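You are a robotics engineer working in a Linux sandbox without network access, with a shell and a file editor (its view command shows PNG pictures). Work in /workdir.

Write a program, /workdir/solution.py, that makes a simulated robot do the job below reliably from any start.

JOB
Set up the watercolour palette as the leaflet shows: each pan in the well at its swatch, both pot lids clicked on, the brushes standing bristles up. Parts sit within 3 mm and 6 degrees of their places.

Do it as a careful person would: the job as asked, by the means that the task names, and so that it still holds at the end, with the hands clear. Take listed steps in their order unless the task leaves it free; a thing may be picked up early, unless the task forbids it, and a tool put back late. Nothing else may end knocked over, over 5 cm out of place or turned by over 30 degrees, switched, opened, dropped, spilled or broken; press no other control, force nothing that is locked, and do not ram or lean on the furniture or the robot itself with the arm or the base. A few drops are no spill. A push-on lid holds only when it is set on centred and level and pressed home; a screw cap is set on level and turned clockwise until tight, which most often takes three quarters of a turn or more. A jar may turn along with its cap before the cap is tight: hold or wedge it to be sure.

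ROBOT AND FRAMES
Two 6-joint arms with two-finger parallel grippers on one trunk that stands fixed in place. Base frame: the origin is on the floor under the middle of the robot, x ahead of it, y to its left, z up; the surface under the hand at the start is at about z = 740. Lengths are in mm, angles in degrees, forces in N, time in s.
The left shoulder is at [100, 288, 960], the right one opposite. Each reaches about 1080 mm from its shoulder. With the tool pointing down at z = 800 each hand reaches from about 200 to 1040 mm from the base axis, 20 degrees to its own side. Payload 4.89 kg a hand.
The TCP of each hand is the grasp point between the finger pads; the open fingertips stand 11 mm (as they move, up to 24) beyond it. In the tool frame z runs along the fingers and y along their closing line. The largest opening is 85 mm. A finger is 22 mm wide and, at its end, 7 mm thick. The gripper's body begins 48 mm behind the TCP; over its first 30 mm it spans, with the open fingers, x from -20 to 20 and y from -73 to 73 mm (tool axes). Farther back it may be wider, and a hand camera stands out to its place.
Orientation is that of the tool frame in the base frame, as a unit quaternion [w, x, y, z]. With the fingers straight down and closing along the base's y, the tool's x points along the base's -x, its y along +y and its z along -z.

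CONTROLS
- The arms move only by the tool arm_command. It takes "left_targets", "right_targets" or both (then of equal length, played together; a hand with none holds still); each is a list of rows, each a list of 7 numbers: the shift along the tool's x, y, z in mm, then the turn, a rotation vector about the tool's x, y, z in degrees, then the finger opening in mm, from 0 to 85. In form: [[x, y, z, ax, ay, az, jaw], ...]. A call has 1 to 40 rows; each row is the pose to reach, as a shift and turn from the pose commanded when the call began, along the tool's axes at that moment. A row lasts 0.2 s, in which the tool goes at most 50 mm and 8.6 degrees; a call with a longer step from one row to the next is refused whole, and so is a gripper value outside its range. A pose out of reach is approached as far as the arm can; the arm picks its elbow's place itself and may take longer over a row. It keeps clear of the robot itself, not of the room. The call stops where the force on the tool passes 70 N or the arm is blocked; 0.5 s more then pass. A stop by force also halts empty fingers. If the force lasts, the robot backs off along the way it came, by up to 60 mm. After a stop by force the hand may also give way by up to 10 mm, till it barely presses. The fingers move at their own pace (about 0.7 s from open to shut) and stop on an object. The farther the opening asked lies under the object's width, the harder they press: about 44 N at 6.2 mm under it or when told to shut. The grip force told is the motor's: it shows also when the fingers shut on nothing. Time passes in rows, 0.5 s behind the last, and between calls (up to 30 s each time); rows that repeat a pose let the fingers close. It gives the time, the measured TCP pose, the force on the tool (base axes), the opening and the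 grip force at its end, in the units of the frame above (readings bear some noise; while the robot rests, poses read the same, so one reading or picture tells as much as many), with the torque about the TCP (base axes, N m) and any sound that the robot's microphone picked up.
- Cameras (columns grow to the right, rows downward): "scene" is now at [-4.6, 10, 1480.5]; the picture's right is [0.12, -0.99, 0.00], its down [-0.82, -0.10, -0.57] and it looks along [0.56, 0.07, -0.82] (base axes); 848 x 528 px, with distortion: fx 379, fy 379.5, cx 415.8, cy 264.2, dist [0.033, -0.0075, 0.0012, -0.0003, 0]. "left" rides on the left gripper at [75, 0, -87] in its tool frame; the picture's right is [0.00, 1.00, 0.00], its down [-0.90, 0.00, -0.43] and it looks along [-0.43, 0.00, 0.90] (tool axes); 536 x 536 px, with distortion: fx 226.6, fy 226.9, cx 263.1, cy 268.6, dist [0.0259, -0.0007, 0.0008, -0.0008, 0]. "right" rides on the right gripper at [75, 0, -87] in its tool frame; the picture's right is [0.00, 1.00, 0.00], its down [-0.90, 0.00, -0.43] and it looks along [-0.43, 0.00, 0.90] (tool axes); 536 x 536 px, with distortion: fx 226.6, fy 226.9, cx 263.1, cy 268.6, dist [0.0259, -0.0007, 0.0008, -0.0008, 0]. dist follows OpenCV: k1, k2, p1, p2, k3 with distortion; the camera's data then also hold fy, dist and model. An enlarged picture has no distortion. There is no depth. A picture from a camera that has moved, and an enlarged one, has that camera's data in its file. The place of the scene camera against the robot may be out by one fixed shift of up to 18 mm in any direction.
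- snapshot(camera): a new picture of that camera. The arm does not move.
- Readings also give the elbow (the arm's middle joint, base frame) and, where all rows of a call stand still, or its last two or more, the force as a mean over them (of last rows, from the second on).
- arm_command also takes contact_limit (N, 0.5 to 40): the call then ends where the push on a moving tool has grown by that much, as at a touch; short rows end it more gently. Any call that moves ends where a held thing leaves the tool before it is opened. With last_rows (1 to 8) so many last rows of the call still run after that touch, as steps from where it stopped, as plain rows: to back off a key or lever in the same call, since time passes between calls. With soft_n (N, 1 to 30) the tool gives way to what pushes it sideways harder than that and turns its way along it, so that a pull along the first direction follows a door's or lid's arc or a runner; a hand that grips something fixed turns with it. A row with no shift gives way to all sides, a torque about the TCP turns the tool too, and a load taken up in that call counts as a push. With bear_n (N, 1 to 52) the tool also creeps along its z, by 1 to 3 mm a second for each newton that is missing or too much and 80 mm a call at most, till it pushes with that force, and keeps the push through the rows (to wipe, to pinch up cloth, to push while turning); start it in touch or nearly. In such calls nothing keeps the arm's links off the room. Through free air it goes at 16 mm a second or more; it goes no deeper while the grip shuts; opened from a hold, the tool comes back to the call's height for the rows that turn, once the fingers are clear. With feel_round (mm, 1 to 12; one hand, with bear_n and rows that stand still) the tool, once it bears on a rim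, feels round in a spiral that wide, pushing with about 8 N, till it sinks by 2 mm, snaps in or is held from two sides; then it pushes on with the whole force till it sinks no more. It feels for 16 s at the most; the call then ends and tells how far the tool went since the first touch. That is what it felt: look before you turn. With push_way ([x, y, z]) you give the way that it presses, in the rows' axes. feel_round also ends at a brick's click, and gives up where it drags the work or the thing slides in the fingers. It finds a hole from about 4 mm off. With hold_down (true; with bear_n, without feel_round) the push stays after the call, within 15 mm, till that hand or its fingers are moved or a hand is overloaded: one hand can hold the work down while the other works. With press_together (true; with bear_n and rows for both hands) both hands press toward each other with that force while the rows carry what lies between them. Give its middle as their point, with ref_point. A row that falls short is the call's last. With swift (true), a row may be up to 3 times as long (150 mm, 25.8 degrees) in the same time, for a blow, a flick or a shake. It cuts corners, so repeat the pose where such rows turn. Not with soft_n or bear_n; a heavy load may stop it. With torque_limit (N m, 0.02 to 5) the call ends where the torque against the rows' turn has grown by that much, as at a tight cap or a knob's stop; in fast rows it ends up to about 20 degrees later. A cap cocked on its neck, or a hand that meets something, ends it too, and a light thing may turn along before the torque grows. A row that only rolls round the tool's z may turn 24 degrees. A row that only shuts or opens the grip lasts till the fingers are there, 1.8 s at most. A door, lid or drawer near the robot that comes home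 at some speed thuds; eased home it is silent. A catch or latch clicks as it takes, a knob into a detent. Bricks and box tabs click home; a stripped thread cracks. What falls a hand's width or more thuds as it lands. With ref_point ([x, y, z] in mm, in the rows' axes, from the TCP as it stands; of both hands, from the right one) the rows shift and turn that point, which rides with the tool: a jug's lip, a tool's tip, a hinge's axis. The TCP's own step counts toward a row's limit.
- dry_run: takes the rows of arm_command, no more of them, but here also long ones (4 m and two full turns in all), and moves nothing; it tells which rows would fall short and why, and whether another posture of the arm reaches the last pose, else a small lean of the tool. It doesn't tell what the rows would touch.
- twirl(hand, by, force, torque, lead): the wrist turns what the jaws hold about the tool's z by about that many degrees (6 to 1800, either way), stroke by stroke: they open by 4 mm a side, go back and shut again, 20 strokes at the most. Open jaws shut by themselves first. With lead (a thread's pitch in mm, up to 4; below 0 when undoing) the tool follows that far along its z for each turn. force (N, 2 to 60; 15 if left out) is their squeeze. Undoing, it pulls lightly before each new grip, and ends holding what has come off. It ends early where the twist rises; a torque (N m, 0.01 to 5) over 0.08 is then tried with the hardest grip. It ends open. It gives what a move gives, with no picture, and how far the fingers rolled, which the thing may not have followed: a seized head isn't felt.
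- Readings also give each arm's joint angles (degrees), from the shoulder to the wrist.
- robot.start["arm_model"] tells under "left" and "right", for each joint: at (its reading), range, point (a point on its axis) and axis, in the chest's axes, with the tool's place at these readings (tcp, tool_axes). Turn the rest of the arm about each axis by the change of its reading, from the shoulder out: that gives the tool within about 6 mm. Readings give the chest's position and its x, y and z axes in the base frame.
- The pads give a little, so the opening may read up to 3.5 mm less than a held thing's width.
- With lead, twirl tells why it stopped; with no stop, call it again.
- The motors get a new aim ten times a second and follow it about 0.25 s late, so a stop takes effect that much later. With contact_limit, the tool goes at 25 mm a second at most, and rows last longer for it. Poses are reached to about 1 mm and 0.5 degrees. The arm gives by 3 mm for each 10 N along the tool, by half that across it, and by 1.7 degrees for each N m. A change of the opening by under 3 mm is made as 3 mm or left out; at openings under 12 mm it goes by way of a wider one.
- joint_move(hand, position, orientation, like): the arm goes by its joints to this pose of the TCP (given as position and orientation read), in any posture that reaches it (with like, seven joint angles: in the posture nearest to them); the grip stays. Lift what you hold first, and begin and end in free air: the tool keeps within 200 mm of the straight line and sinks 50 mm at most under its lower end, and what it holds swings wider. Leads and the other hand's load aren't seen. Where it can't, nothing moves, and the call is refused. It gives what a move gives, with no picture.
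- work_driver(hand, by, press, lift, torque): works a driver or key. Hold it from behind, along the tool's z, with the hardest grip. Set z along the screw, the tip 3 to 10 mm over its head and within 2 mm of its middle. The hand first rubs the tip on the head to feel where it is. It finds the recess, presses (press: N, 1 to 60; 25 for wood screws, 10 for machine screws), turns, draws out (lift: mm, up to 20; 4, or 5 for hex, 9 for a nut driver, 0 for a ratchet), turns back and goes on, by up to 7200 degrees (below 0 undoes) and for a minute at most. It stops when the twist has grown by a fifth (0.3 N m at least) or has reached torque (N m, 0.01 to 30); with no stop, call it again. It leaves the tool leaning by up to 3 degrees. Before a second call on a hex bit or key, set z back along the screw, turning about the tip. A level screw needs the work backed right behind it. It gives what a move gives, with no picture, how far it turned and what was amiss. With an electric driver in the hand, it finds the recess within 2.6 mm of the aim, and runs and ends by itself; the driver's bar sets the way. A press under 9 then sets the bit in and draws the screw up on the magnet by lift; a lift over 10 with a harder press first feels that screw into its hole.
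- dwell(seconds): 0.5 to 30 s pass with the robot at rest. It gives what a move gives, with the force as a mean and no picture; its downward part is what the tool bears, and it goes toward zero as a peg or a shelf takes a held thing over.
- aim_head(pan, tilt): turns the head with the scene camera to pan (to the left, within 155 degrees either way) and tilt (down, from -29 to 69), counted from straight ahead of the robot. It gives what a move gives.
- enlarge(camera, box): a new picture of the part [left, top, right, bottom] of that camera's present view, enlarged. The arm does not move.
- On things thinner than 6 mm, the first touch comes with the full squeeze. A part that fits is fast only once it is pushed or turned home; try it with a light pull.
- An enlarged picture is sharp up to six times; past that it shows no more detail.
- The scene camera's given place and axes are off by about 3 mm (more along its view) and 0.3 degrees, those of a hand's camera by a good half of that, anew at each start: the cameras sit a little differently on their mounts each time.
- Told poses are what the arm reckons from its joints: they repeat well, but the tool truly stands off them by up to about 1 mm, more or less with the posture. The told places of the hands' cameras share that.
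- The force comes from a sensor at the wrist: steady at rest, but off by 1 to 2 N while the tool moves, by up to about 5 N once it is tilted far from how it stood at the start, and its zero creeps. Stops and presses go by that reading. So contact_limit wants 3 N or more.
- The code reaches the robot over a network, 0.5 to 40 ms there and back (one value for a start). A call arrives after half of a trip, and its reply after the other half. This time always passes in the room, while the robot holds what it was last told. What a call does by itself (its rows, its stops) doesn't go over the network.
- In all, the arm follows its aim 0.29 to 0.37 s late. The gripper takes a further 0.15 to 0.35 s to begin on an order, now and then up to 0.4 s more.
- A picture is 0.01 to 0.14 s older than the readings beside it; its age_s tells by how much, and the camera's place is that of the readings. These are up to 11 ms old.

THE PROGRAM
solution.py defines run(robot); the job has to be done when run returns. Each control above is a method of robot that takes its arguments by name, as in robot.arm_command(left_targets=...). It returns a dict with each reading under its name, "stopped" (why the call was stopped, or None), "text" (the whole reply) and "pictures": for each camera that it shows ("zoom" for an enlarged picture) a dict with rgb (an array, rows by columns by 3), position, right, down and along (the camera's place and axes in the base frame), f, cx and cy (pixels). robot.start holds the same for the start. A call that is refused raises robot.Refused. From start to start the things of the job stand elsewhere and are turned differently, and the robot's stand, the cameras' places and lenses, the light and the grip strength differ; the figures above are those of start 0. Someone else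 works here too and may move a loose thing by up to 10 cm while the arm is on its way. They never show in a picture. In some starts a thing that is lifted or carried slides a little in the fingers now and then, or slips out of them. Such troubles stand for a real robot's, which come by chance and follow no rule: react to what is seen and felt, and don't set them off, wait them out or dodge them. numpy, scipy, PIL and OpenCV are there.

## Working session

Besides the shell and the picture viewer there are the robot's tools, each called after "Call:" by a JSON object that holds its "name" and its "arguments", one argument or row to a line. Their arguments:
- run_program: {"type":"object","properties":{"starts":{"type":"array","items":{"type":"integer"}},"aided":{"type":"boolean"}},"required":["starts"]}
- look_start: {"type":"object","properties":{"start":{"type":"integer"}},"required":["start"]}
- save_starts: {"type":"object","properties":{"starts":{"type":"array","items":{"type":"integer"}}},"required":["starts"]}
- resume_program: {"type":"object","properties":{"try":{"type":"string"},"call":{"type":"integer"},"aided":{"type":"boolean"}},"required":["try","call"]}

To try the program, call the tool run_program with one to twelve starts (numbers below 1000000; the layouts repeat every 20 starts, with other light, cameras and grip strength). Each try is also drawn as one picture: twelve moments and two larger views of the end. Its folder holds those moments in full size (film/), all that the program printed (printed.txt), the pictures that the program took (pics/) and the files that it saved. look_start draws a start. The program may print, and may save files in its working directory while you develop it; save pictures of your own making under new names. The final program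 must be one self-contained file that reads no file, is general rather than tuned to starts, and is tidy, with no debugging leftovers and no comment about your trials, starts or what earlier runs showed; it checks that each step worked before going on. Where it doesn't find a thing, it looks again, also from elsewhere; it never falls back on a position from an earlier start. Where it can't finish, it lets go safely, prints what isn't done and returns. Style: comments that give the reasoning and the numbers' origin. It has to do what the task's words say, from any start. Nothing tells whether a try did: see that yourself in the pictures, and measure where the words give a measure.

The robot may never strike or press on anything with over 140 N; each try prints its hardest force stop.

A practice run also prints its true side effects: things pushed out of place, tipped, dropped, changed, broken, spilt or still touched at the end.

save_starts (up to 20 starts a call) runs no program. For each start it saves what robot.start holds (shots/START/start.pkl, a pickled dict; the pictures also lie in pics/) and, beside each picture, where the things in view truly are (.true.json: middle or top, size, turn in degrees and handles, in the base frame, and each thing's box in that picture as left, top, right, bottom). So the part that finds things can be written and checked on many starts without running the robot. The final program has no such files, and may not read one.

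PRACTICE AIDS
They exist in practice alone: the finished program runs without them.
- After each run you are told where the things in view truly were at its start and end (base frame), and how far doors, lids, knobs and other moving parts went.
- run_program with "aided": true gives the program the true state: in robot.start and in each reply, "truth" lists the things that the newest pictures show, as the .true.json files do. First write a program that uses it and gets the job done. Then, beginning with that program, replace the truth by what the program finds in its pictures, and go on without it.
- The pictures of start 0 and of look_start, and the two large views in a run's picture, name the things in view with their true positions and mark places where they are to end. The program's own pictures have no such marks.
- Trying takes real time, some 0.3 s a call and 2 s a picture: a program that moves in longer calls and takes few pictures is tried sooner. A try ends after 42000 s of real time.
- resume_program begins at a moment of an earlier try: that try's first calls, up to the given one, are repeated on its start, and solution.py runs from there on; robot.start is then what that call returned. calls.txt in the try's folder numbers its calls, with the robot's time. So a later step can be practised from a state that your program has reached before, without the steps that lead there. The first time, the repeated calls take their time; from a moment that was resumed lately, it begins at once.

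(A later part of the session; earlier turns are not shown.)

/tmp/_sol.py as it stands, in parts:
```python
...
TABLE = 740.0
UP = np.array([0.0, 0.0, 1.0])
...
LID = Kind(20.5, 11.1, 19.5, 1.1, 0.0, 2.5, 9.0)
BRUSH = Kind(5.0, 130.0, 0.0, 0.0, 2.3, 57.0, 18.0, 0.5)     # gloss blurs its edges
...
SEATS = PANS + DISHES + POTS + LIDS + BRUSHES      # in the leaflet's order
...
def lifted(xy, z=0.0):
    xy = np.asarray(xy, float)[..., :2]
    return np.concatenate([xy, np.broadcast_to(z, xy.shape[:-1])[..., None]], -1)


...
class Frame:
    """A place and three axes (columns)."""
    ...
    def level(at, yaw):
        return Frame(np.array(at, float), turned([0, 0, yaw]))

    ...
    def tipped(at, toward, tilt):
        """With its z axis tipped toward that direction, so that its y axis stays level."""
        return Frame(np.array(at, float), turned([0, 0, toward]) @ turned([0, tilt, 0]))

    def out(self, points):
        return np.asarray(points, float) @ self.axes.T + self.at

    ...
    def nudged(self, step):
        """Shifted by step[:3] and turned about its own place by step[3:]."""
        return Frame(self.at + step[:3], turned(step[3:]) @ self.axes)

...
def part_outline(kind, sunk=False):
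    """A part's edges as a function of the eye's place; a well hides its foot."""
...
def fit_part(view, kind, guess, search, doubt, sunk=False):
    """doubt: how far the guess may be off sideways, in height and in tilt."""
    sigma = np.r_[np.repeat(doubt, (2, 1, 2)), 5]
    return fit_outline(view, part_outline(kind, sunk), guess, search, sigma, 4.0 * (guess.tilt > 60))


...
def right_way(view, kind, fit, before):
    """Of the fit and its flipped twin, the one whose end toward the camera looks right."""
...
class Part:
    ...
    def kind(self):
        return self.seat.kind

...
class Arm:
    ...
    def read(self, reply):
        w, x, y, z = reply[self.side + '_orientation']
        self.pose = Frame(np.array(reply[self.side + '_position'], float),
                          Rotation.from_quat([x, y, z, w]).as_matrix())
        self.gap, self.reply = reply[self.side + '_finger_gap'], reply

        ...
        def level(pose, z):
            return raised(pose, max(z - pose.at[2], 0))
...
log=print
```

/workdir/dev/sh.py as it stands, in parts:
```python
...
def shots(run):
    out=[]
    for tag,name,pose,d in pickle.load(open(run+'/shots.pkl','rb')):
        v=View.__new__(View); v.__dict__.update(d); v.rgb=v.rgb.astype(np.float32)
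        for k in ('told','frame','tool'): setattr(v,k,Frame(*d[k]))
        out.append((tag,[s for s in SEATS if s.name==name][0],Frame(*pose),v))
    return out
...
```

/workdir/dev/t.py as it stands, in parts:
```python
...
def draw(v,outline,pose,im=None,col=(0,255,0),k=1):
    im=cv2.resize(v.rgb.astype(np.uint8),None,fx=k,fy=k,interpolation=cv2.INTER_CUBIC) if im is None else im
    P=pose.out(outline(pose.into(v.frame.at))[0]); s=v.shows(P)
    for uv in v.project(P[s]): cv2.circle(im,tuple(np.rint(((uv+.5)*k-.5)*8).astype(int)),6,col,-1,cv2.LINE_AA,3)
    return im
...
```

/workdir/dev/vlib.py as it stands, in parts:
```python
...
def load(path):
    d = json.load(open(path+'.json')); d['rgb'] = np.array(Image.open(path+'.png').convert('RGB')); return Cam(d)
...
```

```bash
cd /workdir && sed -n 330,640p src/e_job.py
```

```text
        spots = self.clear_spots(part)
        if pose.tilt > 120:
            return self.plan(part, (140, -130), self.layings(part, spots))
        if kind is not BRUSH:
            move = self.plan(part, quarter_leans(kind), [Frame(spot) for spot in spots])
        elif abs(pose.at[2] - TABLE - kind.radius) < 3 and abs(pose.tilt - 90) < 4:
            move = self.plan(part, quarter_leans(kind), seated)
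        return move or self.plan(part, (-90, 90, -70, 70, -110, 110), self.layings(part, spots))

    # ---- moving a part

    def approach(self, move):
        """Bring the open fingers to 35 mm over the part's top."""
        arm, part = move.arm, move.part
        for other in self.arms:
            if other is not arm:
                self.rest(other)
        if arm.mount is None:
            self.calibrate(arm)
        arm.jaw = 2 * (part.kind.radius + self.TAKE)
        grip = gripping(part.kind, part.pose, move.take.axes)
        arm.travel(raised(grip, headroom(part.kind, part.pose, grip) + 35), self.room(arm, part.seat), self.CRUISE)

    def locate(self, arm, part):
        """The part's pose, from close by."""
        kind = part.kind
        view = arm.look(part.pose.out(kind.height / 2 * UP), max(kind.radius, kind.height / 2) + 32)
        others = [other.pose.at for other in self.parts + self.placed() if other.seat is not part.seat]

        def best(guesses, doubt):
            fits = [fit_part(view, kind, guess, 12, doubt, self.sunk(kind, guess)) for guess in guesses]
            return max(fits, key=lambda fit: fit.support
                       * all(np.linalg.norm(fit.pose.at - place) > 6 for place in others))

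        if kind is BRUSH:   # it is too thin to tell its distance, so what it rests on is trusted
            fit = best(part.poses, (9, 0.1, 0.3))
            if fit.support < kind.plain and part.pose.tilt < 60:
                fit = best([fit.pose] + leanings(part.pose, BRUSH_LEAN), (9, 0.1, 1))
        else:
            fit = best(part.poses, (9, 2, 2))
            if fit.support < kind.plain:
                fit = best([fit.pose] + [guess for pose in part.poses for guess in tumbles(kind, pose)], (9, 9, 9))
        log('  located', fit.pose.at, 'off', fit.pose.at - part.pose.at, np.round([fit.pose.tilt, fit.support, fit.count], 2))  #DEV
        if fit.support < 0.45:
            raise Trouble('it is not where it was seen')
        return Frame.tipped(fit.pose.at, fit.pose.toward, fit.pose.tilt * (fit.pose.tilt > 2))

    def sunk(self, kind, pose):
        """Whether a part with that pose stands in a well or hole."""
        in_well = self.on_palette(pose) and pose.at[2] < self.palette.at[2] - 1
        return pose.tilt < 10 and (kind is BRUSH or in_well)

    def reach(self, part):
        """Come over the part with a plan that fits its pose as the hand sees it."""
        for _ in range(4):
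            move = self.choose(part) or self.plan(part, leans_for(part.kind) + (-90, 90, 180))
            if move is None:
                break
            self.approach(move)
            before, part.poses = part.pose, [self.locate(move.arm, part)]
            if (move.goal and np.linalg.norm(part.pose.at - before.at) < 6
                    and before.relative(part.pose).tilt < 5):
                return move
        raise Trouble('no hand has room for it')

    def take(self, move):
        arm, kind, pose = move.arm, move.part.kind, move.part.pose
        grip = gripping(kind, pose, move.take.axes)
        rise = headroom(kind, pose, grip) + 10
        self.checked.clear()
        arm.go(raised(grip, rise))
        arm.lower(rise)
        log('  down', arm.pose.at - grip.at, arm.reply['stopped'])  #DEV
        if arm.pose.at[2] > grip.at[2] + 2.5:
            raise Trouble('the fingers did not get down round it')
        move.take, move.held = arm.aim, arm.pose.relative(pose)
        self.carried = move
        arm.set_jaw(2 * kind.radius - 7)
        log('  gripped', arm.gap, arm.reply[arm.side + '_finger_force'], arm.reply[arm.side + '_contact_force'])  #DEV
        if not -4 < arm.gap - 2 * kind.radius < 1.5:
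            raise Trouble('the fingers did not close on it')
        # The pads have squared it, and brought it into their middle.
        axis = unit(move.held.axes[:, 2] * (1, 0, 1))
        move.held = Frame(move.held.at * (1, 0, 1), np.array([np.cross((0, 1, 0), axis), (0, 1, 0), axis]).T)

    def carry(self, move, tool, goal):
        """Carry the part low, so that it can't fall far, to over that goal."""
        arm, kind = move.arm, move.part.kind
        there = bringing(tool, move.held, goal)
        clear = self.palette.at[2] + 20 - middle_of(kind, goal)[2] + half_height(kind, goal.tilt)
        load = load_of(kind, move.held)
        arm.travel(raised(there, max(clear, kind.depth + 13)), self.room(arm, move.part.seat),
                   there.at[2] + clear, load, step=30.0)

    def in_hand(self, move, doubt):
        """Measure the part in the fingers, and the palette, in one picture."""
        arm, kind = move.arm, move.part.kind
        guess = arm.pose.carry(move.held)
        view = arm.look(guess.at + kind.height / 4 * UP, 85)
        fit = fit_part(view, kind, guess, 7, doubt)
        if fit.support < kind.plain:    # it may have slid down the pads, and swung between them
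            pads = Frame(arm.pose.out(fingertip(arm.gap) * UP), arm.pose.axes)
            slid = [pads.carry(Frame(-drop * UP @ pads.axes, turned([0, swing, 0])).carry(pads.relative(guess)))
                    for drop, swing in product((0, 3), (-16, -8, -3, 3, 8, 16))]
            other = best_fit(fit_part(view, kind, pose, 7, doubt) for pose in slid)
            log('  slid?', round(fit.support, 2), arm.pose.relative(other.pose).at, round(other.pose.tilt, 1), round(other.support, 2))  #DEV
            fit = other if other.support > fit.support + 0.1 else fit
        log('  held', arm.pose.relative(fit.pose).at, 'moved', fit.pose.at - guess.at, np.round([fit.pose.tilt, fit.support, fit.count], 2))  #DEV
        if fit.support < 0.45:
            raise Trouble('it does not show in the fingers')
        move.held = arm.pose.relative(fit.pose)
        foot = self.palette.into(fit.pose.at)
        self.palette = self.palette_in(view, held=[(foot, kind.radius, foot[2] + kind.height)])

    def home(self, seat):
        """The seat's place in the palette's frame; a lid's follows its pot's play in the well."""
        place = np.array(seat.place)
        if POT_OF.get(seat) in self.done:
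            place[:2] = self.done[POT_OF[seat]].at[:2]
        return place

    def insert(self, move):
        """Lower the part into its well, or over its pot, till it is felt to stand."""
        arm, seat = move.arm, move.part.seat
        depth, home = seat.kind.depth, self.home(seat)
        # The thin brush tells little about its distance, so at first the pick is trusted for that.
        doubt = (0.4, 4, 0.4) if seat.kind is BRUSH else (5, 4, 5)
        for _ in range(4):
            hover = arm.aim
            self.in_hand(move, doubt)
            arm.go(bringing(arm.aim, move.held, Frame(self.palette.out(home + (depth + 12) * UP))))
            arm.lower(depth + 13)
            touched = self.palette.into(arm.pose.out(move.held.at)) - home  #DEV
            if self.palette.into(arm.pose.out(move.held.at))[2] < home[2] + depth + 1.5:
                arm.go(arm.push(6, 5))      # that may be a mere graze, from which its bevel guides it in
            foot = self.palette.into(arm.pose.out(move.held.at))
            log('  lowered', foot - home, touched, arm.reply[arm.side + '_contact_force'])  #DEV
            if foot[2] - home[2] < 0.45 * depth:
                return
            if seat.kind is BRUSH:      # its foot has met the rim, which tells how far down it hangs
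                move.held = arm.pose.relative(raised(arm.pose.carry(move.held), -foot[2]))
                doubt = (5, 0.3, 1)
            arm.go(raised(arm.aim, hover.at[2] - arm.aim.at[2]))
        raise Trouble('it does not go into its place')

    def set_down(self, move):
        """Lower the part till it is felt to rest."""
        kind, pose = move.part.kind, move.arm.pose.carry(move.held)
        move.arm.lower(middle_of(kind, pose)[2] - half_height(kind, pose.tilt) - TABLE + 3)

    def let_go(self):
        arm, part, held = self.carried.arm, self.carried.part, self.carried.held
        if arm.gap > arm.jaw + 2.5:
            part.poses = [arm.pose.carry(held)]
        arm.set_jaw(max(arm.gap, 2 * part.kind.radius) + 2 * self.LEAVE + 1)
        self.carried = None
        arm.go(raised(arm.aim, min(headroom(part.kind, part.pose, arm.aim) + 30, self.CRUISE + 10 - arm.aim.at[2])), 12)

    def measure(self, arm, seat):
        """The pose of the part at that seat, in the palette's frame; None if none shows there."""
        kind, home = seat.kind, self.home(seat)
        view = arm.look(self.palette.out(home + kind.height / 2 * UP), 85)
        self.palette = self.palette_in(view, held=[(home, kind.radius, home[2] + kind.height)])
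        guess = self.palette.carry(Frame(home))
        if kind is BRUSH:
            fit = best_fit(fit_part(view, kind, pose, 2, (0.4, 0.1, 3), True)
                           for pose in [guess] + leanings(guess, BRUSH_LEAN))
        else:
            fit = fit_part(view, kind, guess, 4, (5, 4, 5), kind is not LID)
        pose = self.palette.relative(fit.pose)
        log('  check', pose.at - home, np.round([pose.tilt, pose.toward, fit.support, fit.count], 2))  #DEV
        return pose if fit.support > 0.45 else None

    def sits(self, seat, pose, high=2.5):
        """Whether that pose is well within the job's 3 mm and 6 degrees, at the part's middle."""
        if pose is None:
            return False
        off = pose.out(seat.kind.height / 2 * UP) - self.home(seat) - seat.kind.height / 2 * UP
        # Till it is pressed, a lid stands about 1.5 mm high.
        return np.hypot(*off[:2]) < 2 and -2 < off[2] < high and pose.tilt < 4

    def press(self, arm, lid):
        """Press a lid home with shut fingertips; gives whether it was heard to snap on."""
        arm.heard = ''
        start, top = arm.aim, self.palette.out(lid.at + LID.height * UP)
        # Leaning fingertips meet it with their lower edge.
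        edge = np.array([-11 * np.clip(arm.aim.axes[2, 0] / 0.08, -1, 1), 0, fingertip(0)])
        arm.set_jaw(0)
        arm.go(Frame(top + 5 * UP - arm.aim.axes @ edge, arm.aim.axes))
        arm.lower(10)
        def depth(tag): log('  ', tag, self.palette.into(arm.pose.out(edge)) - lid.at - LID.height * UP, arm.reply[arm.side + '_contact_force'], arm.heard)  #DEV
        depth('touch')  #DEV
        for force in (15, 27, 39, 50):      # push fits take up to 45 N
            level = arm.push(force, 8)
            depth(force)  #DEV
            if 'snap' in arm.heard:
                break
        arm.go(raised(level, 12), 12)
        arm.jaw = 2 * (LID.radius + self.TAKE)
        arm.go(start, 8)
        return 'snap' in arm.heard

    def inspect(self, seat):
        """Look at the seat from close by; gives the arm and what it measured."""
        part = Part(seat, [Frame(self.palette.out(self.home(seat)))])
        move = self.plan(part, leans_for(seat.kind))
        if move is None:
            raise Trouble('no hand has room to look at it')
        self.approach(move)
        return move.arm, self.measure(move.arm, seat)

    def shift(self, part):
        """Move the part to its seat, by way of the table if it has tumbled; gives the arm."""
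        for _ in range(5):
            move = self.reach(part)
            self.tried[part.seat].append(move.take.axes)
            self.take(move)
            self.carry(move, move.leave, move.goal)
            if self.on_palette(move.goal):
                self.insert(move)
                self.let_go()
                return move.arm
            self.set_down(move)
            self.let_go()
        raise Trouble('it does not stay upright')

    def tend(self, seat):
        """See to it that the seat holds its part."""
        part, arm, pose = self.part_for(seat), None, None
        if part is None or apart(part.pose.at, self.palette.out(seat.place)) < 4:
            arm, pose = self.inspect(seat)
        fast = self.done.pop(seat, None) is not None or seat not in LIDS
        for spare in (3, 2, 1, 0):
            if self.sits(seat, pose) and not fast:
                clicked, pose = self.press(arm, pose), self.measure(arm, seat)
                # One that has clicked before stays silent, but stands as low as it should.
                fast = clicked or self.sits(seat, pose, 0.8)
            if self.sits(seat, pose) and fast:
                self.done[seat] = pose
                self.checked.add(seat)
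                return
            part = Part(seat, [self.palette.carry(pose)]) if pose else part
            if part is None or not spare:
                raise Trouble('it does not sit right' if part else 'it is not to be seen')
            arm, part, fast = self.shift(part), None, seat not in LIDS
            pose = self.measure(arm, seat)

    # ---- the whole job

    def recover(self):
        """Put back what is still held, and take the arms to rest."""
        move = self.carried
        if move:
            arm = move.arm
            arm.set_jaw(arm.jaw)    # gives empty fingers the time to show it
            if arm.gap > arm.jaw + 2.5 and np.linalg.norm(arm.aim.at - move.take.at) > 2:
                with suppress(Trouble):     # with no way back, it is set down where it is
                    self.carry(move, move.take, move.part.pose)
                self.set_down(move)
            self.let_go()
        for arm in self.arms:
            if self.leaflet:
                self.rest(arm)
            else:
                arm.go(arm.rest, 45)

    def next_seat(self):
        """The first seat that is open, or whose part no longer shows there."""
        for seat in DEV_SEATS:
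            if seat in self.done:   # a pot is checked through its lid, once that may hide it
                due = seat not in self.shown | self.checked and not self.tried.get(LID_OF.get(seat))
            else:
                due = seat not in LIDS or POT_OF[seat] in self.done
            if due and self.failures[seat] < self.TRIES:
                return seat

    def run(self):
        """Each round begins with empty hands and a new look, so nothing rests on old places."""
        for _ in range(5 * len(SEATS)):
            seat = None
            try:
                self.recover()
                if self.head is None:
                    self.align_head()
                seat = self.survey()
                if seat is None:
                    break
                log('==', seat.name, self.arms[0].reply['clock'], round(_time.time() - _T0))  #DEV
                self.tend(seat)
            except (Trouble, self.robot.Refused) as trouble:
                print('%s: %s' % (seat.name if seat else 'between parts', trouble))
                log('TROUBLE', trouble)  #DEV
                self.failures[seat] += 1
                if self.failures[None] >= self.TRIES:
                    break
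        with suppress(Trouble, self.robot.Refused):
            self.recover()
        left = [seat.name for seat in SEATS if seat not in self.done]
        print('Not done: %s.' % ', '.join(left) if left else 'The palette is set up.')


def run(robot):
    Job(robot).run()
```

```bash
cd /workdir && cat dev/build.sh dev/xall.py dev/ed.py dev/off.py dev/sh.py dev/o5.py dev/xt.py dev/xt1b.py dev/tr.sh; ls dev; ls runs | tail -20
```

```text
#!/bin/bash
# dev build: keeps the #DEV lines and adds the log function; "final" strips them
cd /workdir
if [ "$1" = final ]; then cat src/*.py | grep -v '#DEV' > solution.py
else cat src/*.py dev/devhead.py $1 > solution.py; fi
python -m py_compile solution.py
DEV_SEATS = SEATS
DEV_TRIES = 4
def sub(path, old, new):
    s=open(path).read()
    assert s.count(old)==1, (path, s.count(old), old[:70])
    open(path,'w').write(s.replace(old,new))
def cut(path, start, end, new):
    s=open(path).read()
    assert s.count(start)==1, (path, s.count(start), start)
    i=s.index(start); j=s.index(end,i) if end else len(s)
    open(path,'w').write(s[:i]+new+s[j:])
A='/workdir/src/a_head.py'; B='/workdir/src/b_view.py'; C='/workdir/src/c_find.py'; D='/workdir/src/d_arm.py'; J='/workdir/src/e_job.py'
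exec(open('/workdir/dev/s7.py').read())
class Stub:
    def __init__(s,n): s.start=pickle.load(open(f'/workdir/shots/{n%20}/start.pkl','rb'))
    def dry_run(s,**k): return {'text':''}
def head_of(run):
    m=re.search(r'head shift \[(.*)\]',open(run+'/log.txt').read()); return np.array(m.group(1).split(),float)
def offline(run,n,index=2):
    global DEV_SEATS, log
    DEV_SEATS=SEATS
    job=Job(Stub(n)); sv=surveys(run)
    told=V(f'{run}/pics/{sv[0][0]}').told
    job.head=Frame(head_of(run)@told.axes)
    for a in job.arms: a.pose=a.aim=a.rest
    tb,ov=load_ov(run,sv[index],job.head); job.table=tb
    job.viewpoints=lambda: iter([ov])
    old=log; log=lambda *a:None
    job.survey(); log=old
    return job,ov
exec(open('/workdir/dev/off.py').read())
def shots(run):
    out=[]
    for tag,name,pose,d in pickle.load(open(run+'/shots.pkl','rb')):
        v=View.__new__(View); v.__dict__.update(d); v.rgb=v.rgb.astype(np.float32)
        for k in ('told','frame','tool'): setattr(v,k,Frame(*d[k]))
        out.append((tag,[s for s in SEATS if s.name==name][0],Frame(*pose),v))
    return out
def crop(v,kind,pose,n=190):
    m=middle_of(kind,pose); c=v.project(m); r=v.scale(m)*(max(kind.radius,kind.height/2)+12)
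    M=np.array([[n/2/r,0,n/2-c[0]*n/2/r],[0,n/2/r,n/2-c[1]*n/2/r]])
    return cv2.warpAffine(v.rgb.astype(np.uint8),M,(n,n),flags=cv2.INTER_AREA)
exec(open('/workdir/dev/sh.py').read())
run='/workdir/runs/028_start1'
S=shots(run)
bad=0
for t,s,p,v in S:
    if s.kind is BRUSH: continue
    f=best_fit(fit_part(v,s.kind,q,12,(9,2,2)) for q in (p,flipped(s.kind,p)))
    log=lambda *a:print(t,s.name,*a,end=";"); r=right_way(v,s.kind,f,p).pose; ok=r.axes[:,2]@p.axes[:,2]>0
    if not ok: print('wrong',t,s.name,f.support)
job,ov=offline(run,1)
sv=surveys(run); print([s[0] for s in sv])
ims=[]
for idx in (3,4):
    tb,ov=load_ov(run,sv[idx],job.head)
    sc=Scene(ov,job.table,job.palette,job.paints,leaflet_face(job.leaflet))
    holes=list(job.block.out(BLOCK_FEET))
    log=lambda *a:None
    parts=sc.upright_parts(SEATS,[],holes); log=print
    print([(p.seat.name,p.pose.at[:2].round().tolist()) for p in parts if apart(p.pose.at,job.part_for(p.seat).pose.at)>5],'missing',[s.name for s in SEATS if s not in [p.seat for p in parts]])
    known=[p for p in parts if apart(p.pose.at,job.part_for(p.seat).pose.at)<5]
    t0=time.time(); sc.stray_parts(PANS[5],known); print(time.time()-t0); b=sc.stray_parts(BRUSHES[0],known); print(b and b[0].pose,time.time()-t0); sc.stray_parts(BRUSHES[1],known)
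    g=Grid(job.table.low-15,(1060,580),1.0); P=g.points(746)
    im=ov.colours(P).astype(np.uint8); st=sc.strange(P,known); im2=im.copy(); im2[st]=(255,0,255)
    ims.append(np.hstack([im[::-1,::-1],im2[::-1,::-1]]))
Image.fromarray(np.vstack(ims)).save('/workdir/v/a.png')
# sabotage helpers: lay parts on their sides, or turn them over
import pickle
SHOTS = []
def keep(tag, arm, part, reach=None):
    kind = part.kind
    view = arm.look(middle_of(kind, part.pose), max(kind.radius, kind.height / 2) + 32)
    d = dict(view.__dict__); d['rgb'] = view.rgb.astype(np.uint8)
    for k in ('told', 'frame', 'tool'): d[k] = (d[k].at, d[k].axes)
    SHOTS.append((tag, part.seat.name, (part.pose.at, part.pose.axes), d))
    pickle.dump(SHOTS, open('shots.pkl', 'wb'))
def looks(job, tag, part):
    kind = part.kind
    mid = middle_of(kind, part.pose)
    arm = min(job.arms, key=lambda a: apart(a.base, mid) + 1000 * (a.mount is None))
    for o in job.arms:
        if o is not arm: job.rest(o)
    arm.jaw = 2 * kind.radius + 10
    for yaw, lean in ((0, 0), (60, 17), (-60, -17), (110, 0)):
        p = stance(mid + (half_height(kind, part.pose.tilt) + 60) * UP, yaw, lean)
        if arm.clearance([p], arm.jaw, job.room(arm, part.seat))[0] > 5 and arm.reaches([p]):
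            arm.travel(p, job.room(arm, part.seat), 860)
            keep(tag, arm, part)
def quarter(job, part, pretend):
    """One turning move, with the part taken for its flipped self."""
    kind = part.kind
    real = job.locate
    def locate(arm, p):
        p.poses = [flipped(kind, q) for q in p.poses]
        keep('pick', arm, p)
        pose = flipped(kind, real(arm, p))
        return Frame.tipped(pose.at, pose.toward, pose.tilt)
    if pretend:
        part.poses = [flipped(kind, q) for q in part.poses[:1]]
        job.locate = locate
    try:
        move = job.reach(part)
        job.take(move); job.carry(move, move.leave, move.goal); job.set_down(move); job.let_go()
    finally:
        job.locate = real
        if pretend: part.poses = [flipped(kind, part.pose)]
    log('now', part.seat.name, part.pose.at, round(part.pose.tilt, 1), round(part.pose.toward))
def lay_brush(job, part):
    goals = [raised(g, 9) for g in job.layings(part, job.clear_spots(part))]
    real = job.choose
    job.choose = lambda p: job.plan(p, (-45, -52, -40), goals)
    move = job.reach(part); job.choose = real
    job.take(move)
    move.arm.go(raised(move.arm.aim, 60))
    move.arm.travel(raised(move.leave, 60), job.room(move.arm, part.seat), 900, load_of(BRUSH, move.held), 30.)
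    job.set_down(move); job.let_go()
    log('now', part.seat.name, part.pose.at, round(part.pose.tilt, 1), round(part.pose.toward))
def scene_shot(job):
    job.recover(); job.overview('scene', job.head); log('overview at', job.arms[0].reply['clock'])
DEV_SEATS = []
def run(robot):
    job = Job(robot); job.recover(); job.align_head(); job.survey()
    pickle.dump((job.head.at,), open('head.pkl', 'wb'))
    names = ['red pan', 'white pan', 'dish', 'inner pot', 'inner lid']
    parts = [p for n in names for p in job.parts if p.seat.name == n]
    for step in ('lying', 'inverted'):
        for part in parts:
            log('==', step, part.seat.name)
            try:
                if step == 'lying': looks(job, 'upright', part)
                quarter(job, part, True)
                looks(job, step, part)
            except Trouble as e:
                log('TROUBLE', e); job.recover()
        if step == 'lying':
            part = job.part_for(BRUSHES[0])
            try: lay_brush(job, part); looks(job, step, part)
            except Trouble as e: log('TROUBLE', e)
        scene_shot(job)
#!/bin/bash
# show the blocks of a run's log that end in trouble
for d in "$@"; do echo "##### $d"; awk '/^==/{blk=$0; next} /^survey|^filled|^brush cost|route|  palette/{next} {blk=blk"\n"$0} /^TROUBLE/{print blk}' $d/log.txt | cut -c1-220; done
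b1.py
b2.py
b3.py
b4.py
b5.py
build.sh
devhead.py
e1.py
e2.py
e3.py
e4.py
e5.py
e6.py
e7.py
e8.py
e9.py
ed.py
l1.py
last_build.py
ls.py
m1.py
m2.py
m3.py
m4.py
m5.py
o1.py
o2.py
o3.py
o4.py
o5.py
o6.py
off.py
s1.py
s10.py
s2.py
s3.py
s4.py
s5.py
s6.py
s7.py
s8.py
s9.py
sh.py
src_v1
src_v2
src_v3
t.py
t1.py
t2.py
t3.py
tr.sh
vlib.py
x1.py
x2.py
x3.py
xall.py
xb.py
xl.py
xlib.py
xr.py
xt.py
xt1.py
xt1b.py
020_start4
020_start9
021_start10
021_start11
021_start12
021_start13
021_start14
021_start15
022_start1
023_start11
023_start12
023_start16
023_start17
023_start18
023_start19
024_start16
025_start1
026_start1
027_start1
028_start1
```

```bash
cd /workdir && cat dev/s7.py dev/devhead.py dev/t.py | head -80; for d in runs/02[0-3]*; do echo $d $(ls $d/pics | wc -l); done; ls runs/023_start11/pics | head -40; head -60 runs/023_start11/log.txt | cut -c1-200; nproc
```

```text
exec(open('/workdir/dev/t.py').read())
import os,re
def surveys(run):
    fs=sorted(f[:-4] for f in os.listdir(run+'/pics') if f.endswith('.png'))
    fs.sort(key=lambda f:int(f.split('_')[0]))
    return [fs[i:i+6] for i in range(1,len(fs)-5) if fs[i].endswith('scene') and all(f.endswith('zoom') for f in fs[i+1:i+6])]
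def load_ov(run,names,head=None):
    vs=[V(f'{run}/pics/{n}',None,head) for n in names]
    tb=find_table(vs[0]); return tb,Overview(vs[1],vs[2:],tb)


import time as _time
np.set_printoptions(precision=2, suppress=True, linewidth=200, legacy='1.25')
_T0 = _time.time()
def log(*a):
    with open('log.txt', 'a') as f:
        print(*a, file=f)
import sys,glob,json,pickle,time
import numpy as np, cv2
from PIL import Image
np.set_printoptions(precision=2,suppress=True,linewidth=170)
sys.path.insert(0,'/workdir/dev')
from vlib import sheet
_src=''.join(open(f).read() for f in sorted(glob.glob('/workdir/src/*.py')))+'\nlog=print\n'
open('/tmp/_sol.py','w').write(_src)
exec(compile(_src,'/tmp/_sol.py','exec'))
def pic(path):
    path=path.replace('.png','')
    d=json.load(open(path+'.json')); d['rgb']=np.array(Image.open(path+'.png').convert('RGB')); return d
NOM=Frame(np.array([75.,0,-87.]),np.array([[0,1,0],[-0.9026,0,-0.4305],[-0.4305,0,0.9026]]).T)
def V(path,gap=None,mount=None):
    v=View(pic(path),mount or Frame(np.zeros(3)))
    if gap is not None:
        v.tool=v.frame.carry(NOM.relative(Frame(np.zeros(3)))); v.gap=gap
    return v
def draw(v,outline,pose,im=None,col=(0,255,0),k=1):
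    im=cv2.resize(v.rgb.astype(np.uint8),None,fx=k,fy=k,interpolation=cv2.INTER_CUBIC) if im is None else im
    P=pose.out(outline(pose.into(v.frame.at))[0]); s=v.shows(P)
    for uv in v.project(P[s]): cv2.circle(im,tuple(np.rint(((uv+.5)*k-.5)*8).astype(int)),6,col,-1,cv2.LINE_AA,3)
    return im
def truth(s):
    th={}
    for c in ['scene','left','right']:
        for t in json.load(open(f'/workdir/shots/{s%20}/pics/000_{c}.true.json'))['things']: th[(t['name'],tuple(t['centre']))]=t
    return list(th.values())
def eul(f): return Rotation.from_matrix(f.axes).as_euler('xyz',degrees=True)
runs/020_start4 252
runs/020_start9 254
runs/021_start10 796
runs/021_start11 570
runs/021_start12 716
runs/021_start13 574
runs/021_start14 564
runs/021_start15 708
runs/022_start1 70
runs/023_start11 444
runs/023_start12 476
runs/023_start16 486
runs/023_start17 416
runs/023_start18 452
runs/023_start19 424
000_left.json
000_left.png
000_right.json
000_right.png
000_scene.json
000_scene.png
003_scene.json
003_scene.png
004_zoom.json
004_zoom.png
005_zoom.json
005_zoom.png
006_zoom.json
006_zoom.png
007_zoom.json
007_zoom.png
008_zoom.json
008_zoom.png
010_zoom.json
010_zoom.png
013_zoom.json
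013_zoom.png
015_zoom.json
015_zoom.png
018_scene.json
018_scene.png
019_zoom.json
019_zoom.png
020_zoom.json
020_zoom.png
021_zoom.json
021_zoom.png
022_zoom.json
022_zoom.png
023_zoom.json
023_zoom.png
024_scene.json
024_scene.png
025_zoom.json
025_zoom.png
survey palette [769.59 162.57 759.66] 94.89 1.0 leaflet [913.35 230.21 740.  ] block [ 590.08 -119.8   766.99] 0.83
  route 3 z 1150 925 least 71.6 ends 71.6
  palette [756.24 177.22 760.73] [  94.85    0.1     0.99 1057.  ]
  route 3 z 925 925 least 166.7 ends 166.7
  palette [756.18 175.6  760.57] [  94.86    0.13    0.93 1062.  ]
  route 3 z 925 925 least 166.7 ends 166.7
  palette [757.79 174.7  760.45] [  94.85    0.03    1.   1096.  ]
calibrated left [  0.63   1.73  -0.66  -0.04   0.05   0.   -11.88  13.85  -0.02] 1.03
  route 3 z 925 1150 least 71.7 ends 71.7
head shift [-11.78  13.86   2.31]
survey palette [757.94 176.41 761.85] 94.89 1.0 leaflet [903.98 247.34 740.  ] block [ 580.11 -106.48  767.  ] 0.85
brush cost red brush [754.67 308.61 744.  ] 0.6
brush cost blue brush [806.48 313.04 744.  ] 0.506276019646879
cost [0.21 0.23 0.15 0.13 0.17 0.17 0.13 0.13 0.23 0.28 0.19 0.19 0.17 0.2  0.23 0.17 0.5 ]
brush cost red brush [ 605.19 -118.93  747.  ] 0.6
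brush cost red brush [555.03 -94.03 747.  ] 0.1040318066508187
brush cost red brush [754.67 308.61 744.  ] 0.6
brush cost red brush [806.48 313.04 744.  ] 0.6
brush cost blue brush [ 605.19 -118.93  747.  ] 0.050388451569872206
brush cost blue brush [555.03 -94.03 747.  ] 0.590812464578436
brush cost blue brush [754.67 308.61 744.  ] 0.5295314897376754
brush cost blue brush [806.48 313.04 744.  ] 0.506276019646879
== white pan 17.7 35
plan left lean -9 yaw [ 36. -12.] cost 1.04 from [668. 453. 740.] 0 to [710.54  49.91 757.5 ]
  route 3 z 1150 925 least 18.9 ends 18.9
  located [668.27 453.08 740.64] off [0.27 0.08 0.64] [  0.06   1.   163.  ]
  down [ 0.16 -0.16 -0.18] False
  gripped 32.8 16.7 [-0.2, 0.0, 0.6]
  route 3 z 812 812 least 19.0 ends 19.0
  REPLY 33.5 None stopped in row 16 (left hand): the held thing left the tool; the commanded pose is now the measured one [703.7 113.3 812.1] 25.7
TROUBLE the left arm was stopped: stopped in row 16 (left hand): the held thing left the tool; the commanded pose is now the measured one
  route 3 z 925 1150 least 83.7 ends 83.7
survey palette [757.9  176.49 761.91] 94.88 0.99 leaflet [904.33 244.16 740.  ] block [ 580.   -106.42  767.  ] 0.83
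brush cost red brush [754.64 308.7  744.  ] 0.6
brush cost blue brush [806.45 313.12 744.  ] 0.5059386249257004
cost [0.35 0.22 0.15 0.13 0.17 0.16 0.13 0.13 0.22 0.29 0.19 0.2  0.18 0.21 0.23 0.16 0.49]
brush cost red brush [ 605.09 -118.87  747.  ] 0.6
brush cost red brush [554.92 -93.97 747.  ] 0.10897404495216817
brush cost red brush [754.64 308.7  744.  ] 0.6
brush cost red brush [806.45 313.12 744.  ] 0.6
brush cost blue brush [ 605.09 -118.87  747.  ] 0.05000710112691379
brush cost blue brush [554.92 -93.97 747.  ] 0.5903955929432135
brush cost blue brush [754.64 308.7  744.  ] 0.5266345163563008
brush cost blue brush [806.45 313.12 744.  ] 0.5059386249257004
== white pan 41.9 56
plan left lean 0 yaw [-12. -12.] cost 0.73 from [691.62 209.72 762.  ] 0 to [710.5  50.  757.5]
  route 3 z 1150 925 least 83.5 ends 83.5
  located [693.83 210.3  762.67] off [2.21 0.59 0.67] [  0.07   0.97 163.  ]
  down [0.17 0.2  0.33] False
  gripped 32.8 17.2 [0.2, -0.3, 0.4]
  route 3 z 811 811 least 110.8 ends 0.5
  held [ 0.1  -0.54 29.06] moved [-0.03 -0.54 -0.23] [  0.2    0.83 144.  ]
  palette [758.01 176.45 762.02] [ 94.85   0.06   0.97 204.  ]
  lowered [0.28 0.37 1.36] [0.47 0.35 0.36] [-0.1, 0.2, -0.3]
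  palette [757.89 176.43 761.94] [ 94.84   0.08   0.99 219.  ]
  check [ 0.27 -0.01  0.39] [   0.15 -166.21    0.96  128.  ]
  route 3 z 925 1150 least 83.7 ends 83.7
survey palette [757.78 176.48 761.92] 94.88 1.0 leaflet [904.2  244.15 740.01] block [ 580.1  -106.48  767.  ] 0.85
brush cost red brush [754.52 308.68 744.  ] 0.6
brush cost blue brush [806.33 313.11 744.  ] 0.5063705908744073
2
```

```bash
cd /workdir && cat > dev/o7.py <<'EOF'
# collect hand pictures of upright parts (located / check) from earlier runs
exec(open('/workdir/dev/off.py').read())
def nums(s): return np.array(re.findall(r'-?\d+\.?\d*(?:e-?\d+)?',s),float)
def events(run):
    fs=sorted((f[:-5] for f in os.listdir(run+'/pics') if f.endswith('zoom.json')),key=lambda f:int(f.split('_')[0]))
    fs=[f for f in fs if json.load(open(f'{run}/pics/{f}.json'))['position'][2]<1400]
    mounts={}; k=0; seat=None; side='left'; out=[]; prev=''
    L=open(run+'/log.txt').read().split('\n')
    for i,l in enumerate(L):
        if l.startswith('== '): seat=[s for s in SEATS if l[3:].startswith(s.name)][0]
        elif l.startswith('plan '): side=l.split()[1]
        elif l.startswith('calibrated'): mounts[l.split()[1]]=Frame(np.zeros(3)).nudged(nums(l)[:6])
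        elif l.startswith('  located'):
            n=nums(l); out.append(('loc',seat,Frame(n[:3]),n[6],n[7],fs[k],mounts[side])); k+=1
        elif l.startswith('  held'): k+=1
        elif l.startswith('  palette'):
            if not prev.startswith('  held'):
                if L[i+1].startswith('  check'):
                    n=nums(l); c=nums(L[i+1]); p=Frame.level(n[:3],n[3])
                    out.append(('chk',seat,Frame(p.out(np.add(seat.place,c[:3]))),c[3],c[-2],fs[k],mounts[side]))
                k+=1
        prev=l
    if k!=len(fs): print('mismatch',run,k,len(fs))
    return out
if __name__=='__main__':
    data=[]
    for run in sorted(glob.glob('/workdir/runs/02[13]_*')):
        for tag,seat,pose,tilt,sup,f,mount in events(run):
            if seat.kind is BRUSH or sup<0.6 or tilt>3: continue
            data.append((run,tag,seat.name,pose.at,f,mount.at,mount.axes))
    pickle.dump(data,open('/workdir/dev/upright.pkl','wb')); print(len(data))
EOF
python dev/o7.py
cat > dev/o8.py <<'EOF'
exec(open('/workdir/dev/off.py').read())
data=pickle.load(open('/workdir/dev/upright.pkl','rb'))
import collections
res=collections.defaultdict(list)
for run,tag,name,at,f,ma,mx in data:
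    seat=[s for s in SEATS if s.name==name][0]; kind=seat.kind
    v=V(f'{run}/pics/{f}',2*kind.radius+10,Frame(ma,mx))
    got=[]; log=lambda *a:got.append(a[1])
    fit=fit_part(v,kind,Frame(at),2,(5,4,5),tag=='chk' and kind is not LID)
    if fit.support<0.6: print('bad',run,f,name,tag,fit.support); continue
    r=right_way(v,kind,fit,fit.pose)
    res[name,tag].append((got[0] if got else np.nan, r.pose.tilt>90, run[-11:], f))
for k in sorted(res):
    a=sorted(res[k],key=lambda x:x[0]); print(k,len(a),np.array([x[0] for x in a]),[x[2:] for x in a if x[1]])
EOF
python dev/o8.py
```

```text
mismatch /workdir/runs/021_start10 83 148
mismatch /workdir/runs/021_start12 91 116
mismatch /workdir/runs/021_start15 87 112
487
bad /workdir/runs/021_start10 172_zoom red pan loc 0.0
bad /workdir/runs/021_start10 180_zoom red pan loc 0.0
bad /workdir/runs/021_start10 193_zoom pink pan loc 0.0
bad /workdir/runs/021_start10 195_zoom pink pan chk 0.5390625
bad /workdir/runs/021_start10 199_zoom purple pan loc 0.0
bad /workdir/runs/021_start10 210_zoom purple pan chk 0.5562973022460938
bad /workdir/runs/021_start10 211_zoom blue pan loc 0.0
bad /workdir/runs/021_start10 213_zoom blue pan chk 0.5546875
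bad /workdir/runs/021_start10 217_zoom teal pan loc 0.0
bad /workdir/runs/021_start10 228_zoom teal pan chk 0.0
bad /workdir/runs/021_start10 229_zoom green pan loc 0.0
bad /workdir/runs/021_start10 230_zoom green pan loc 0.0
bad /workdir/runs/021_start10 235_zoom green pan chk 0.0
bad /workdir/runs/021_start10 244_zoom black pan loc 0.0
bad /workdir/runs/021_start10 268_zoom black pan chk 0.0
bad /workdir/runs/021_start10 273_zoom dish loc 0.0
bad /workdir/runs/021_start10 297_zoom dish chk 0.0
bad /workdir/runs/021_start10 335_zoom inner pot loc 0.0
bad /workdir/runs/021_start10 337_zoom inner pot chk 0.0
bad /workdir/runs/021_start10 341_zoom outer pot loc 0.0
bad /workdir/runs/021_start10 343_zoom outer pot chk 0.16724276542663574
bad /workdir/runs/021_start10 344_zoom inner lid loc 0.0
bad /workdir/runs/021_start10 349_zoom inner lid chk 0.0
bad /workdir/runs/021_start10 350_zoom inner lid chk 0.0
bad /workdir/runs/021_start10 351_zoom inner lid chk 0.0
bad /workdir/runs/021_start10 352_zoom inner lid chk 0.0
bad /workdir/runs/021_start10 353_zoom inner lid chk 0.0
bad /workdir/runs/021_start10 358_zoom inner lid chk 0.29200318455696106
bad /workdir/runs/021_start10 359_zoom outer lid loc 0.0
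bad /workdir/runs/021_start10 366_zoom outer lid chk 0.0
bad /workdir/runs/021_start10 377_zoom outer lid chk 0.2645159065723419
('black pan', 'chk') 11 [0.95 1.   1.01 1.06 1.08 1.09 1.16 1.2  1.21 1.42 1.47] []
('black pan', 'loc') 11 [1.35 1.37 1.44 1.44 1.46 1.49 1.49 1.49 1.53 1.54 1.54] []
('blue pan', 'chk') 11 [0.74 0.76 0.79 0.8  0.83 0.83 0.84 0.9  0.91 0.92 0.93] []
('blue pan', 'loc') 12 [0.82 0.83 0.85 0.88 0.91 0.91 0.92 0.92 0.93 0.94 0.95 0.95] []
('bronze pan', 'chk') 11 [0.94 0.97 0.98 0.98 0.99 1.01 1.02 1.03 1.03 1.09 1.1 ] []
('bronze pan', 'loc') 12 [0.92 0.98 1.01 1.02 1.04 1.06 1.07 1.09 1.11 1.18 1.18 1.18] []
('copper pan', 'chk') 12 [0.66 0.66 0.67 0.68 0.69 0.69 0.72 0.73 0.77 0.79 0.79 0.81] []
('copper pan', 'loc') 12 [0.79 0.8  0.8  0.81 0.82 0.82 0.82 0.83 0.83 0.84 0.85 0.86] []
('dish', 'chk') 10 [0.1  0.11 0.13 0.13 0.13 0.13 0.13 0.13 0.13 0.14] []
('dish', 'loc') 16 [0.09 0.09 0.09 0.09 0.1  0.1  0.11 0.11 0.12 0.12 0.13 0.13 0.13 0.13 0.14 0.14] []
('gold pan', 'chk') 12 [0.45 0.52 0.54 0.55 0.55 0.56 0.57 0.58 0.64 0.65 0.65 0.67] []
('gold pan', 'loc') 13 [0.66 0.66 0.67 0.67 0.68 0.68 0.71 0.71 0.71 0.73 0.74 0.75 0.76] []
('green pan', 'chk') 11 [0.69 0.73 0.74 0.79 0.84 0.86 0.89 0.93 0.94 0.98 1.01] []
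('green pan', 'loc') 12 [0.85 1.01 1.01 1.03 1.03 1.03 1.04 1.04 1.06 1.08 1.09 1.1 ] []
('inner lid', 'chk') 41 [0.01 0.01 0.01 0.01 0.01 0.01 0.01 0.01 0.01 0.01 0.01 0.02 0.02 0.02 0.02 0.02 0.02 0.02 0.02 0.02 0.02 0.02 0.02 0.02 0.02 0.02 0.02 0.02 0.02 0.02 0.02 0.02 0.03
 0.03 0.03 0.03 0.03 0.03 0.03 0.03 0.03] []
('inner lid', 'loc') 11 [0.01 0.03 0.03 0.03 0.03 0.03 0.03 0.04 0.04 0.04 0.05] []
('inner pot', 'chk') 11 [0.11 0.12 0.14 0.16 0.17 0.17 0.17 0.17 0.18 0.19 0.19] []
('inner pot', 'loc') 11 [0.17 0.18 0.18 0.18 0.19 0.2  0.2  0.2  0.21 0.21 0.23] []
('outer lid', 'chk') 42 [0.01 0.01 0.01 0.01 0.01 0.01 0.01 0.01 0.01 0.01 0.01 0.01 0.01 0.01 0.01 0.01 0.01 0.01 0.01 0.01 0.01 0.02 0.02 0.02 0.02 0.02 0.02 0.02 0.02 0.02 0.02 0.02 0.02
 0.03 0.03 0.03 0.03 0.03 0.03 0.05 0.05 0.07] []
('outer lid', 'loc') 11 [0.01 0.02 0.02 0.03 0.03 0.03 0.03 0.04 0.04 0.04 0.04] []
('outer pot', 'chk') 11 [0.12 0.14 0.16 0.16 0.16 0.16 0.16 0.16 0.17 0.18 0.18] []
('outer pot', 'loc') 11 [0.12 0.14 0.18 0.19 0.19 0.19 0.2  0.21 0.21 0.22 0.23] []
('pink pan', 'chk') 11 [0.32 0.33 0.4  0.41 0.42 0.43 0.44 0.45 0.47 0.48 0.48] []
('pink pan', 'loc') 11 [0.42 0.43 0.43 0.45 0.45 0.45 0.48 0.48 0.49 0.49 0.52] []
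('purple pan', 'chk') 11 [0.66 0.68 0.72 0.74 0.74 0.76 0.77 0.81 0.82 0.82 0.85] []
('purple pan', 'loc') 11 [0.8  0.81 0.81 0.83 0.83 0.83 0.84 0.85 0.85 0.85 0.86] []
('red pan', 'chk') 11 [0.68 0.76 0.81 0.84 0.85 0.87 0.87 0.89 0.89 0.94 1.05] []
('red pan', 'loc') 13 [0.05 0.17 0.92 1.02 1.06 1.07 1.09 1.09 1.1  1.1  1.11 1.11 1.12] [('021_start10', '170_zoom')]
('silver pan', 'chk') 12 [0.45 0.46 0.48 0.49 0.5  0.51 0.52 0.52 0.54 0.58 0.61 0.62] []
('silver pan', 'loc') 12 [0.49 0.52 0.52 0.53 0.53 0.54 0.56 0.56 0.59 0.59 0.6  0.62] []
('teal pan', 'chk') 11 [0.56 0.61 0.64 0.65 0.67 0.67 0.68 0.75 0.77 0.79 0.8 ] []
('teal pan', 'loc') 12 [0.74 0.77 0.78 0.79 0.82 0.82 0.83 0.83 0.84 0.85 0.86 0.88] []
('white pan', 'chk') 12 [0.2  0.22 0.22 0.23 0.23 0.23 0.24 0.24 0.24 0.24 0.24 0.25] []
('white pan', 'loc') 14 [0.23 0.25 0.25 0.25 0.25 0.25 0.25 0.26 0.26 0.26 0.27 0.28 0.28 0.29] []
```

```bash
cd /workdir && for d in runs/0{1,2}[0-9]_start*; do [ -f $d/log.txt ] && awk -v d=$d '/^==/{s=$2" "$3; n++} /left the tool|does not show in the fingers/ && /TROUBLE/{print d, n, s, substr($0,1,60)}' $d/log.txt; done; cat > dev/o9.py <<'EOF'
exec(open('/workdir/dev/sh.py').read())
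run='/workdir/runs/028_start1'
S=[x for x in shots(run) if x[1].kind is BRUSH]
ims=[]
for t,s,p,v in S:
    print(t,p.at,p.tilt,p.toward)
    f0=fit_part(v,BRUSH,Frame.tipped(lifted(p.at,TABLE+4),p.toward,89.3),12,(9,.1,.3)); print('  flat',f0.pose.at,round(f0.pose.tilt,1),round(f0.support,2))
    mid=f0.pose.out(44*UP)
    for rev in (0,180):
        for dz in (0,8,22):
            way=Frame.tipped(mid+dz*UP,f0.pose.toward+rev,90); g=Frame(way.out(-44*UP),way.axes)
            f=fit_part(v,BRUSH,g,12,(9,3,3)); print('  ',rev,dz,f.pose.at,f.pose.out(86*UP),round(f.pose.tilt,1),round(f.support,2))
    ims.append(cv2.resize(draw(v,part_outline(BRUSH),f0.pose),(500,500)))
Image.fromarray(np.hstack(ims)).save('/workdir/v/a.png')
EOF
python dev/o9.py
```

```text
runs/014_start2 11 green pan TROUBLE the left arm was stopped: stopped in row 5 (left han
runs/015_start1 16 inner lid TROUBLE it does not show in the fingers
runs/015_start6 1 white pan TROUBLE the left arm was stopped: stopped in row 2 (left han
runs/015_start8 18 outer lid TROUBLE it does not show in the fingers
runs/015_start9 19 red brush TROUBLE it does not show in the fingers
runs/021_start10 5 bronze pan TROUBLE the left arm was stopped: stopped in row 15 (left ha
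runs/021_start10 14 red pan TROUBLE the left arm was stopped: stopped in row 13 (left ha
runs/023_start11 1 white pan TROUBLE the left arm was stopped: stopped in row 16 (left ha
runs/023_start11 12 green pan TROUBLE the left arm was stopped: stopped in row 17 (left ha
runs/023_start18 9 blue pan TROUBLE the left arm was stopped: stopped in row 8 (left han
lying [640.4  -62.22 751.04] 89.91547670633366 -29.70880225847383
  flat [640.86 -57.97 744.  ] 89.3 0.71
   0 0 [640.18 -57.95 745.56] [ 714.48 -101.24  746.08] 89.6 0.76
   0 8 [638.88 -59.06 752.31] [ 713.3  -102.15  752.44] 89.9 0.65
   0 22 [638.44 -59.91 766.26] [ 713.46 -101.96  765.83] 90.3 0.58
   180 0 [ 717.56 -102.62  744.83] [643.61 -58.74 743.34] 91.0 0.49
   180 8 [ 714.42 -100.4   752.45] [640.95 -55.7  751.83] 90.4 0.49
   180 22 [ 713.2  -107.3   767.22] [640.1  -62.02 765.91] 90.9 0.52
lying [640.4  -62.22 751.04] 89.91547670633366 -29.70880225847383
  flat [639.88 -57.66 744.  ] 89.3 0.84
   0 0 [640.26 -58.41 745.84] [ 714.43 -101.92  747.12] 89.1 0.86
   0 8 [640.94 -60.27 750.37] [ 715.6  -102.91  748.07] 91.5 0.87
   0 22 [644.53 -66.68 764.71] [ 718.92 -109.82  764.51] 90.1 0.49
   180 0 [ 715.91 -103.03  743.58] [642.64 -58.05 741.66] 91.3 0.45
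   180 8 [ 720.4  -102.3   752.29] [644.37 -62.11 751.12] 90.8 0.52
   180 22 [ 722.05 -108.76  766.66] [646.51 -67.66 766.14] 90.4 0.56
lying [640.4  -62.22 751.04] 89.91547670633366 -29.70880225847383
  flat [640.06 -58.55 744.01] 89.2 0.68
   0 0 [640.17 -58.03 745.26] [ 714.66 -100.97  746.98] 88.9 0.81
   0 8 [638.43 -53.88 752.19] [712.27 -97.94 751.25] 90.6 0.65
   0 22 [646.77 -50.35 766.7 ] [721.56 -92.8  767.26] 89.6 0.58
   180 0 [ 717.18 -102.53  743.26] [642.09 -60.75 739.88] 92.3 0.47
   180 8 [714.24 -99.23 752.13] [640.52 -54.97 750.64] 91.0 0.45
   180 22 [723.35 -94.7  768.91] [650.29 -49.38 770.94] 88.6 0.43
lying [640.4  -62.22 751.04] 89.91547670633366 -29.70880225847383
  flat [640.91 -56.88 744.  ] 89.3 1.0
   0 0 [641.05 -57.44 745.15] [ 714.78 -101.69  746.62] 89.0 1.0
   0 8 [640.34 -59.11 750.33] [ 714.74 -102.2   748.15] 91.5 1.0
   0 22 [639.19 -58.71 766.11] [ 710.71 -106.45  764.84] 90.8 0.41
   180 0 [ 716.2  -102.84  745.33] [642.74 -58.12 745.67] 89.8 0.56
   180 8 [ 716.82 -105.3   752.99] [642.76 -61.59 753.27] 89.8 0.71
   180 22 [ 729.82 -113.69  766.08] [654.86 -71.54 765.66] 90.3 0.45
```

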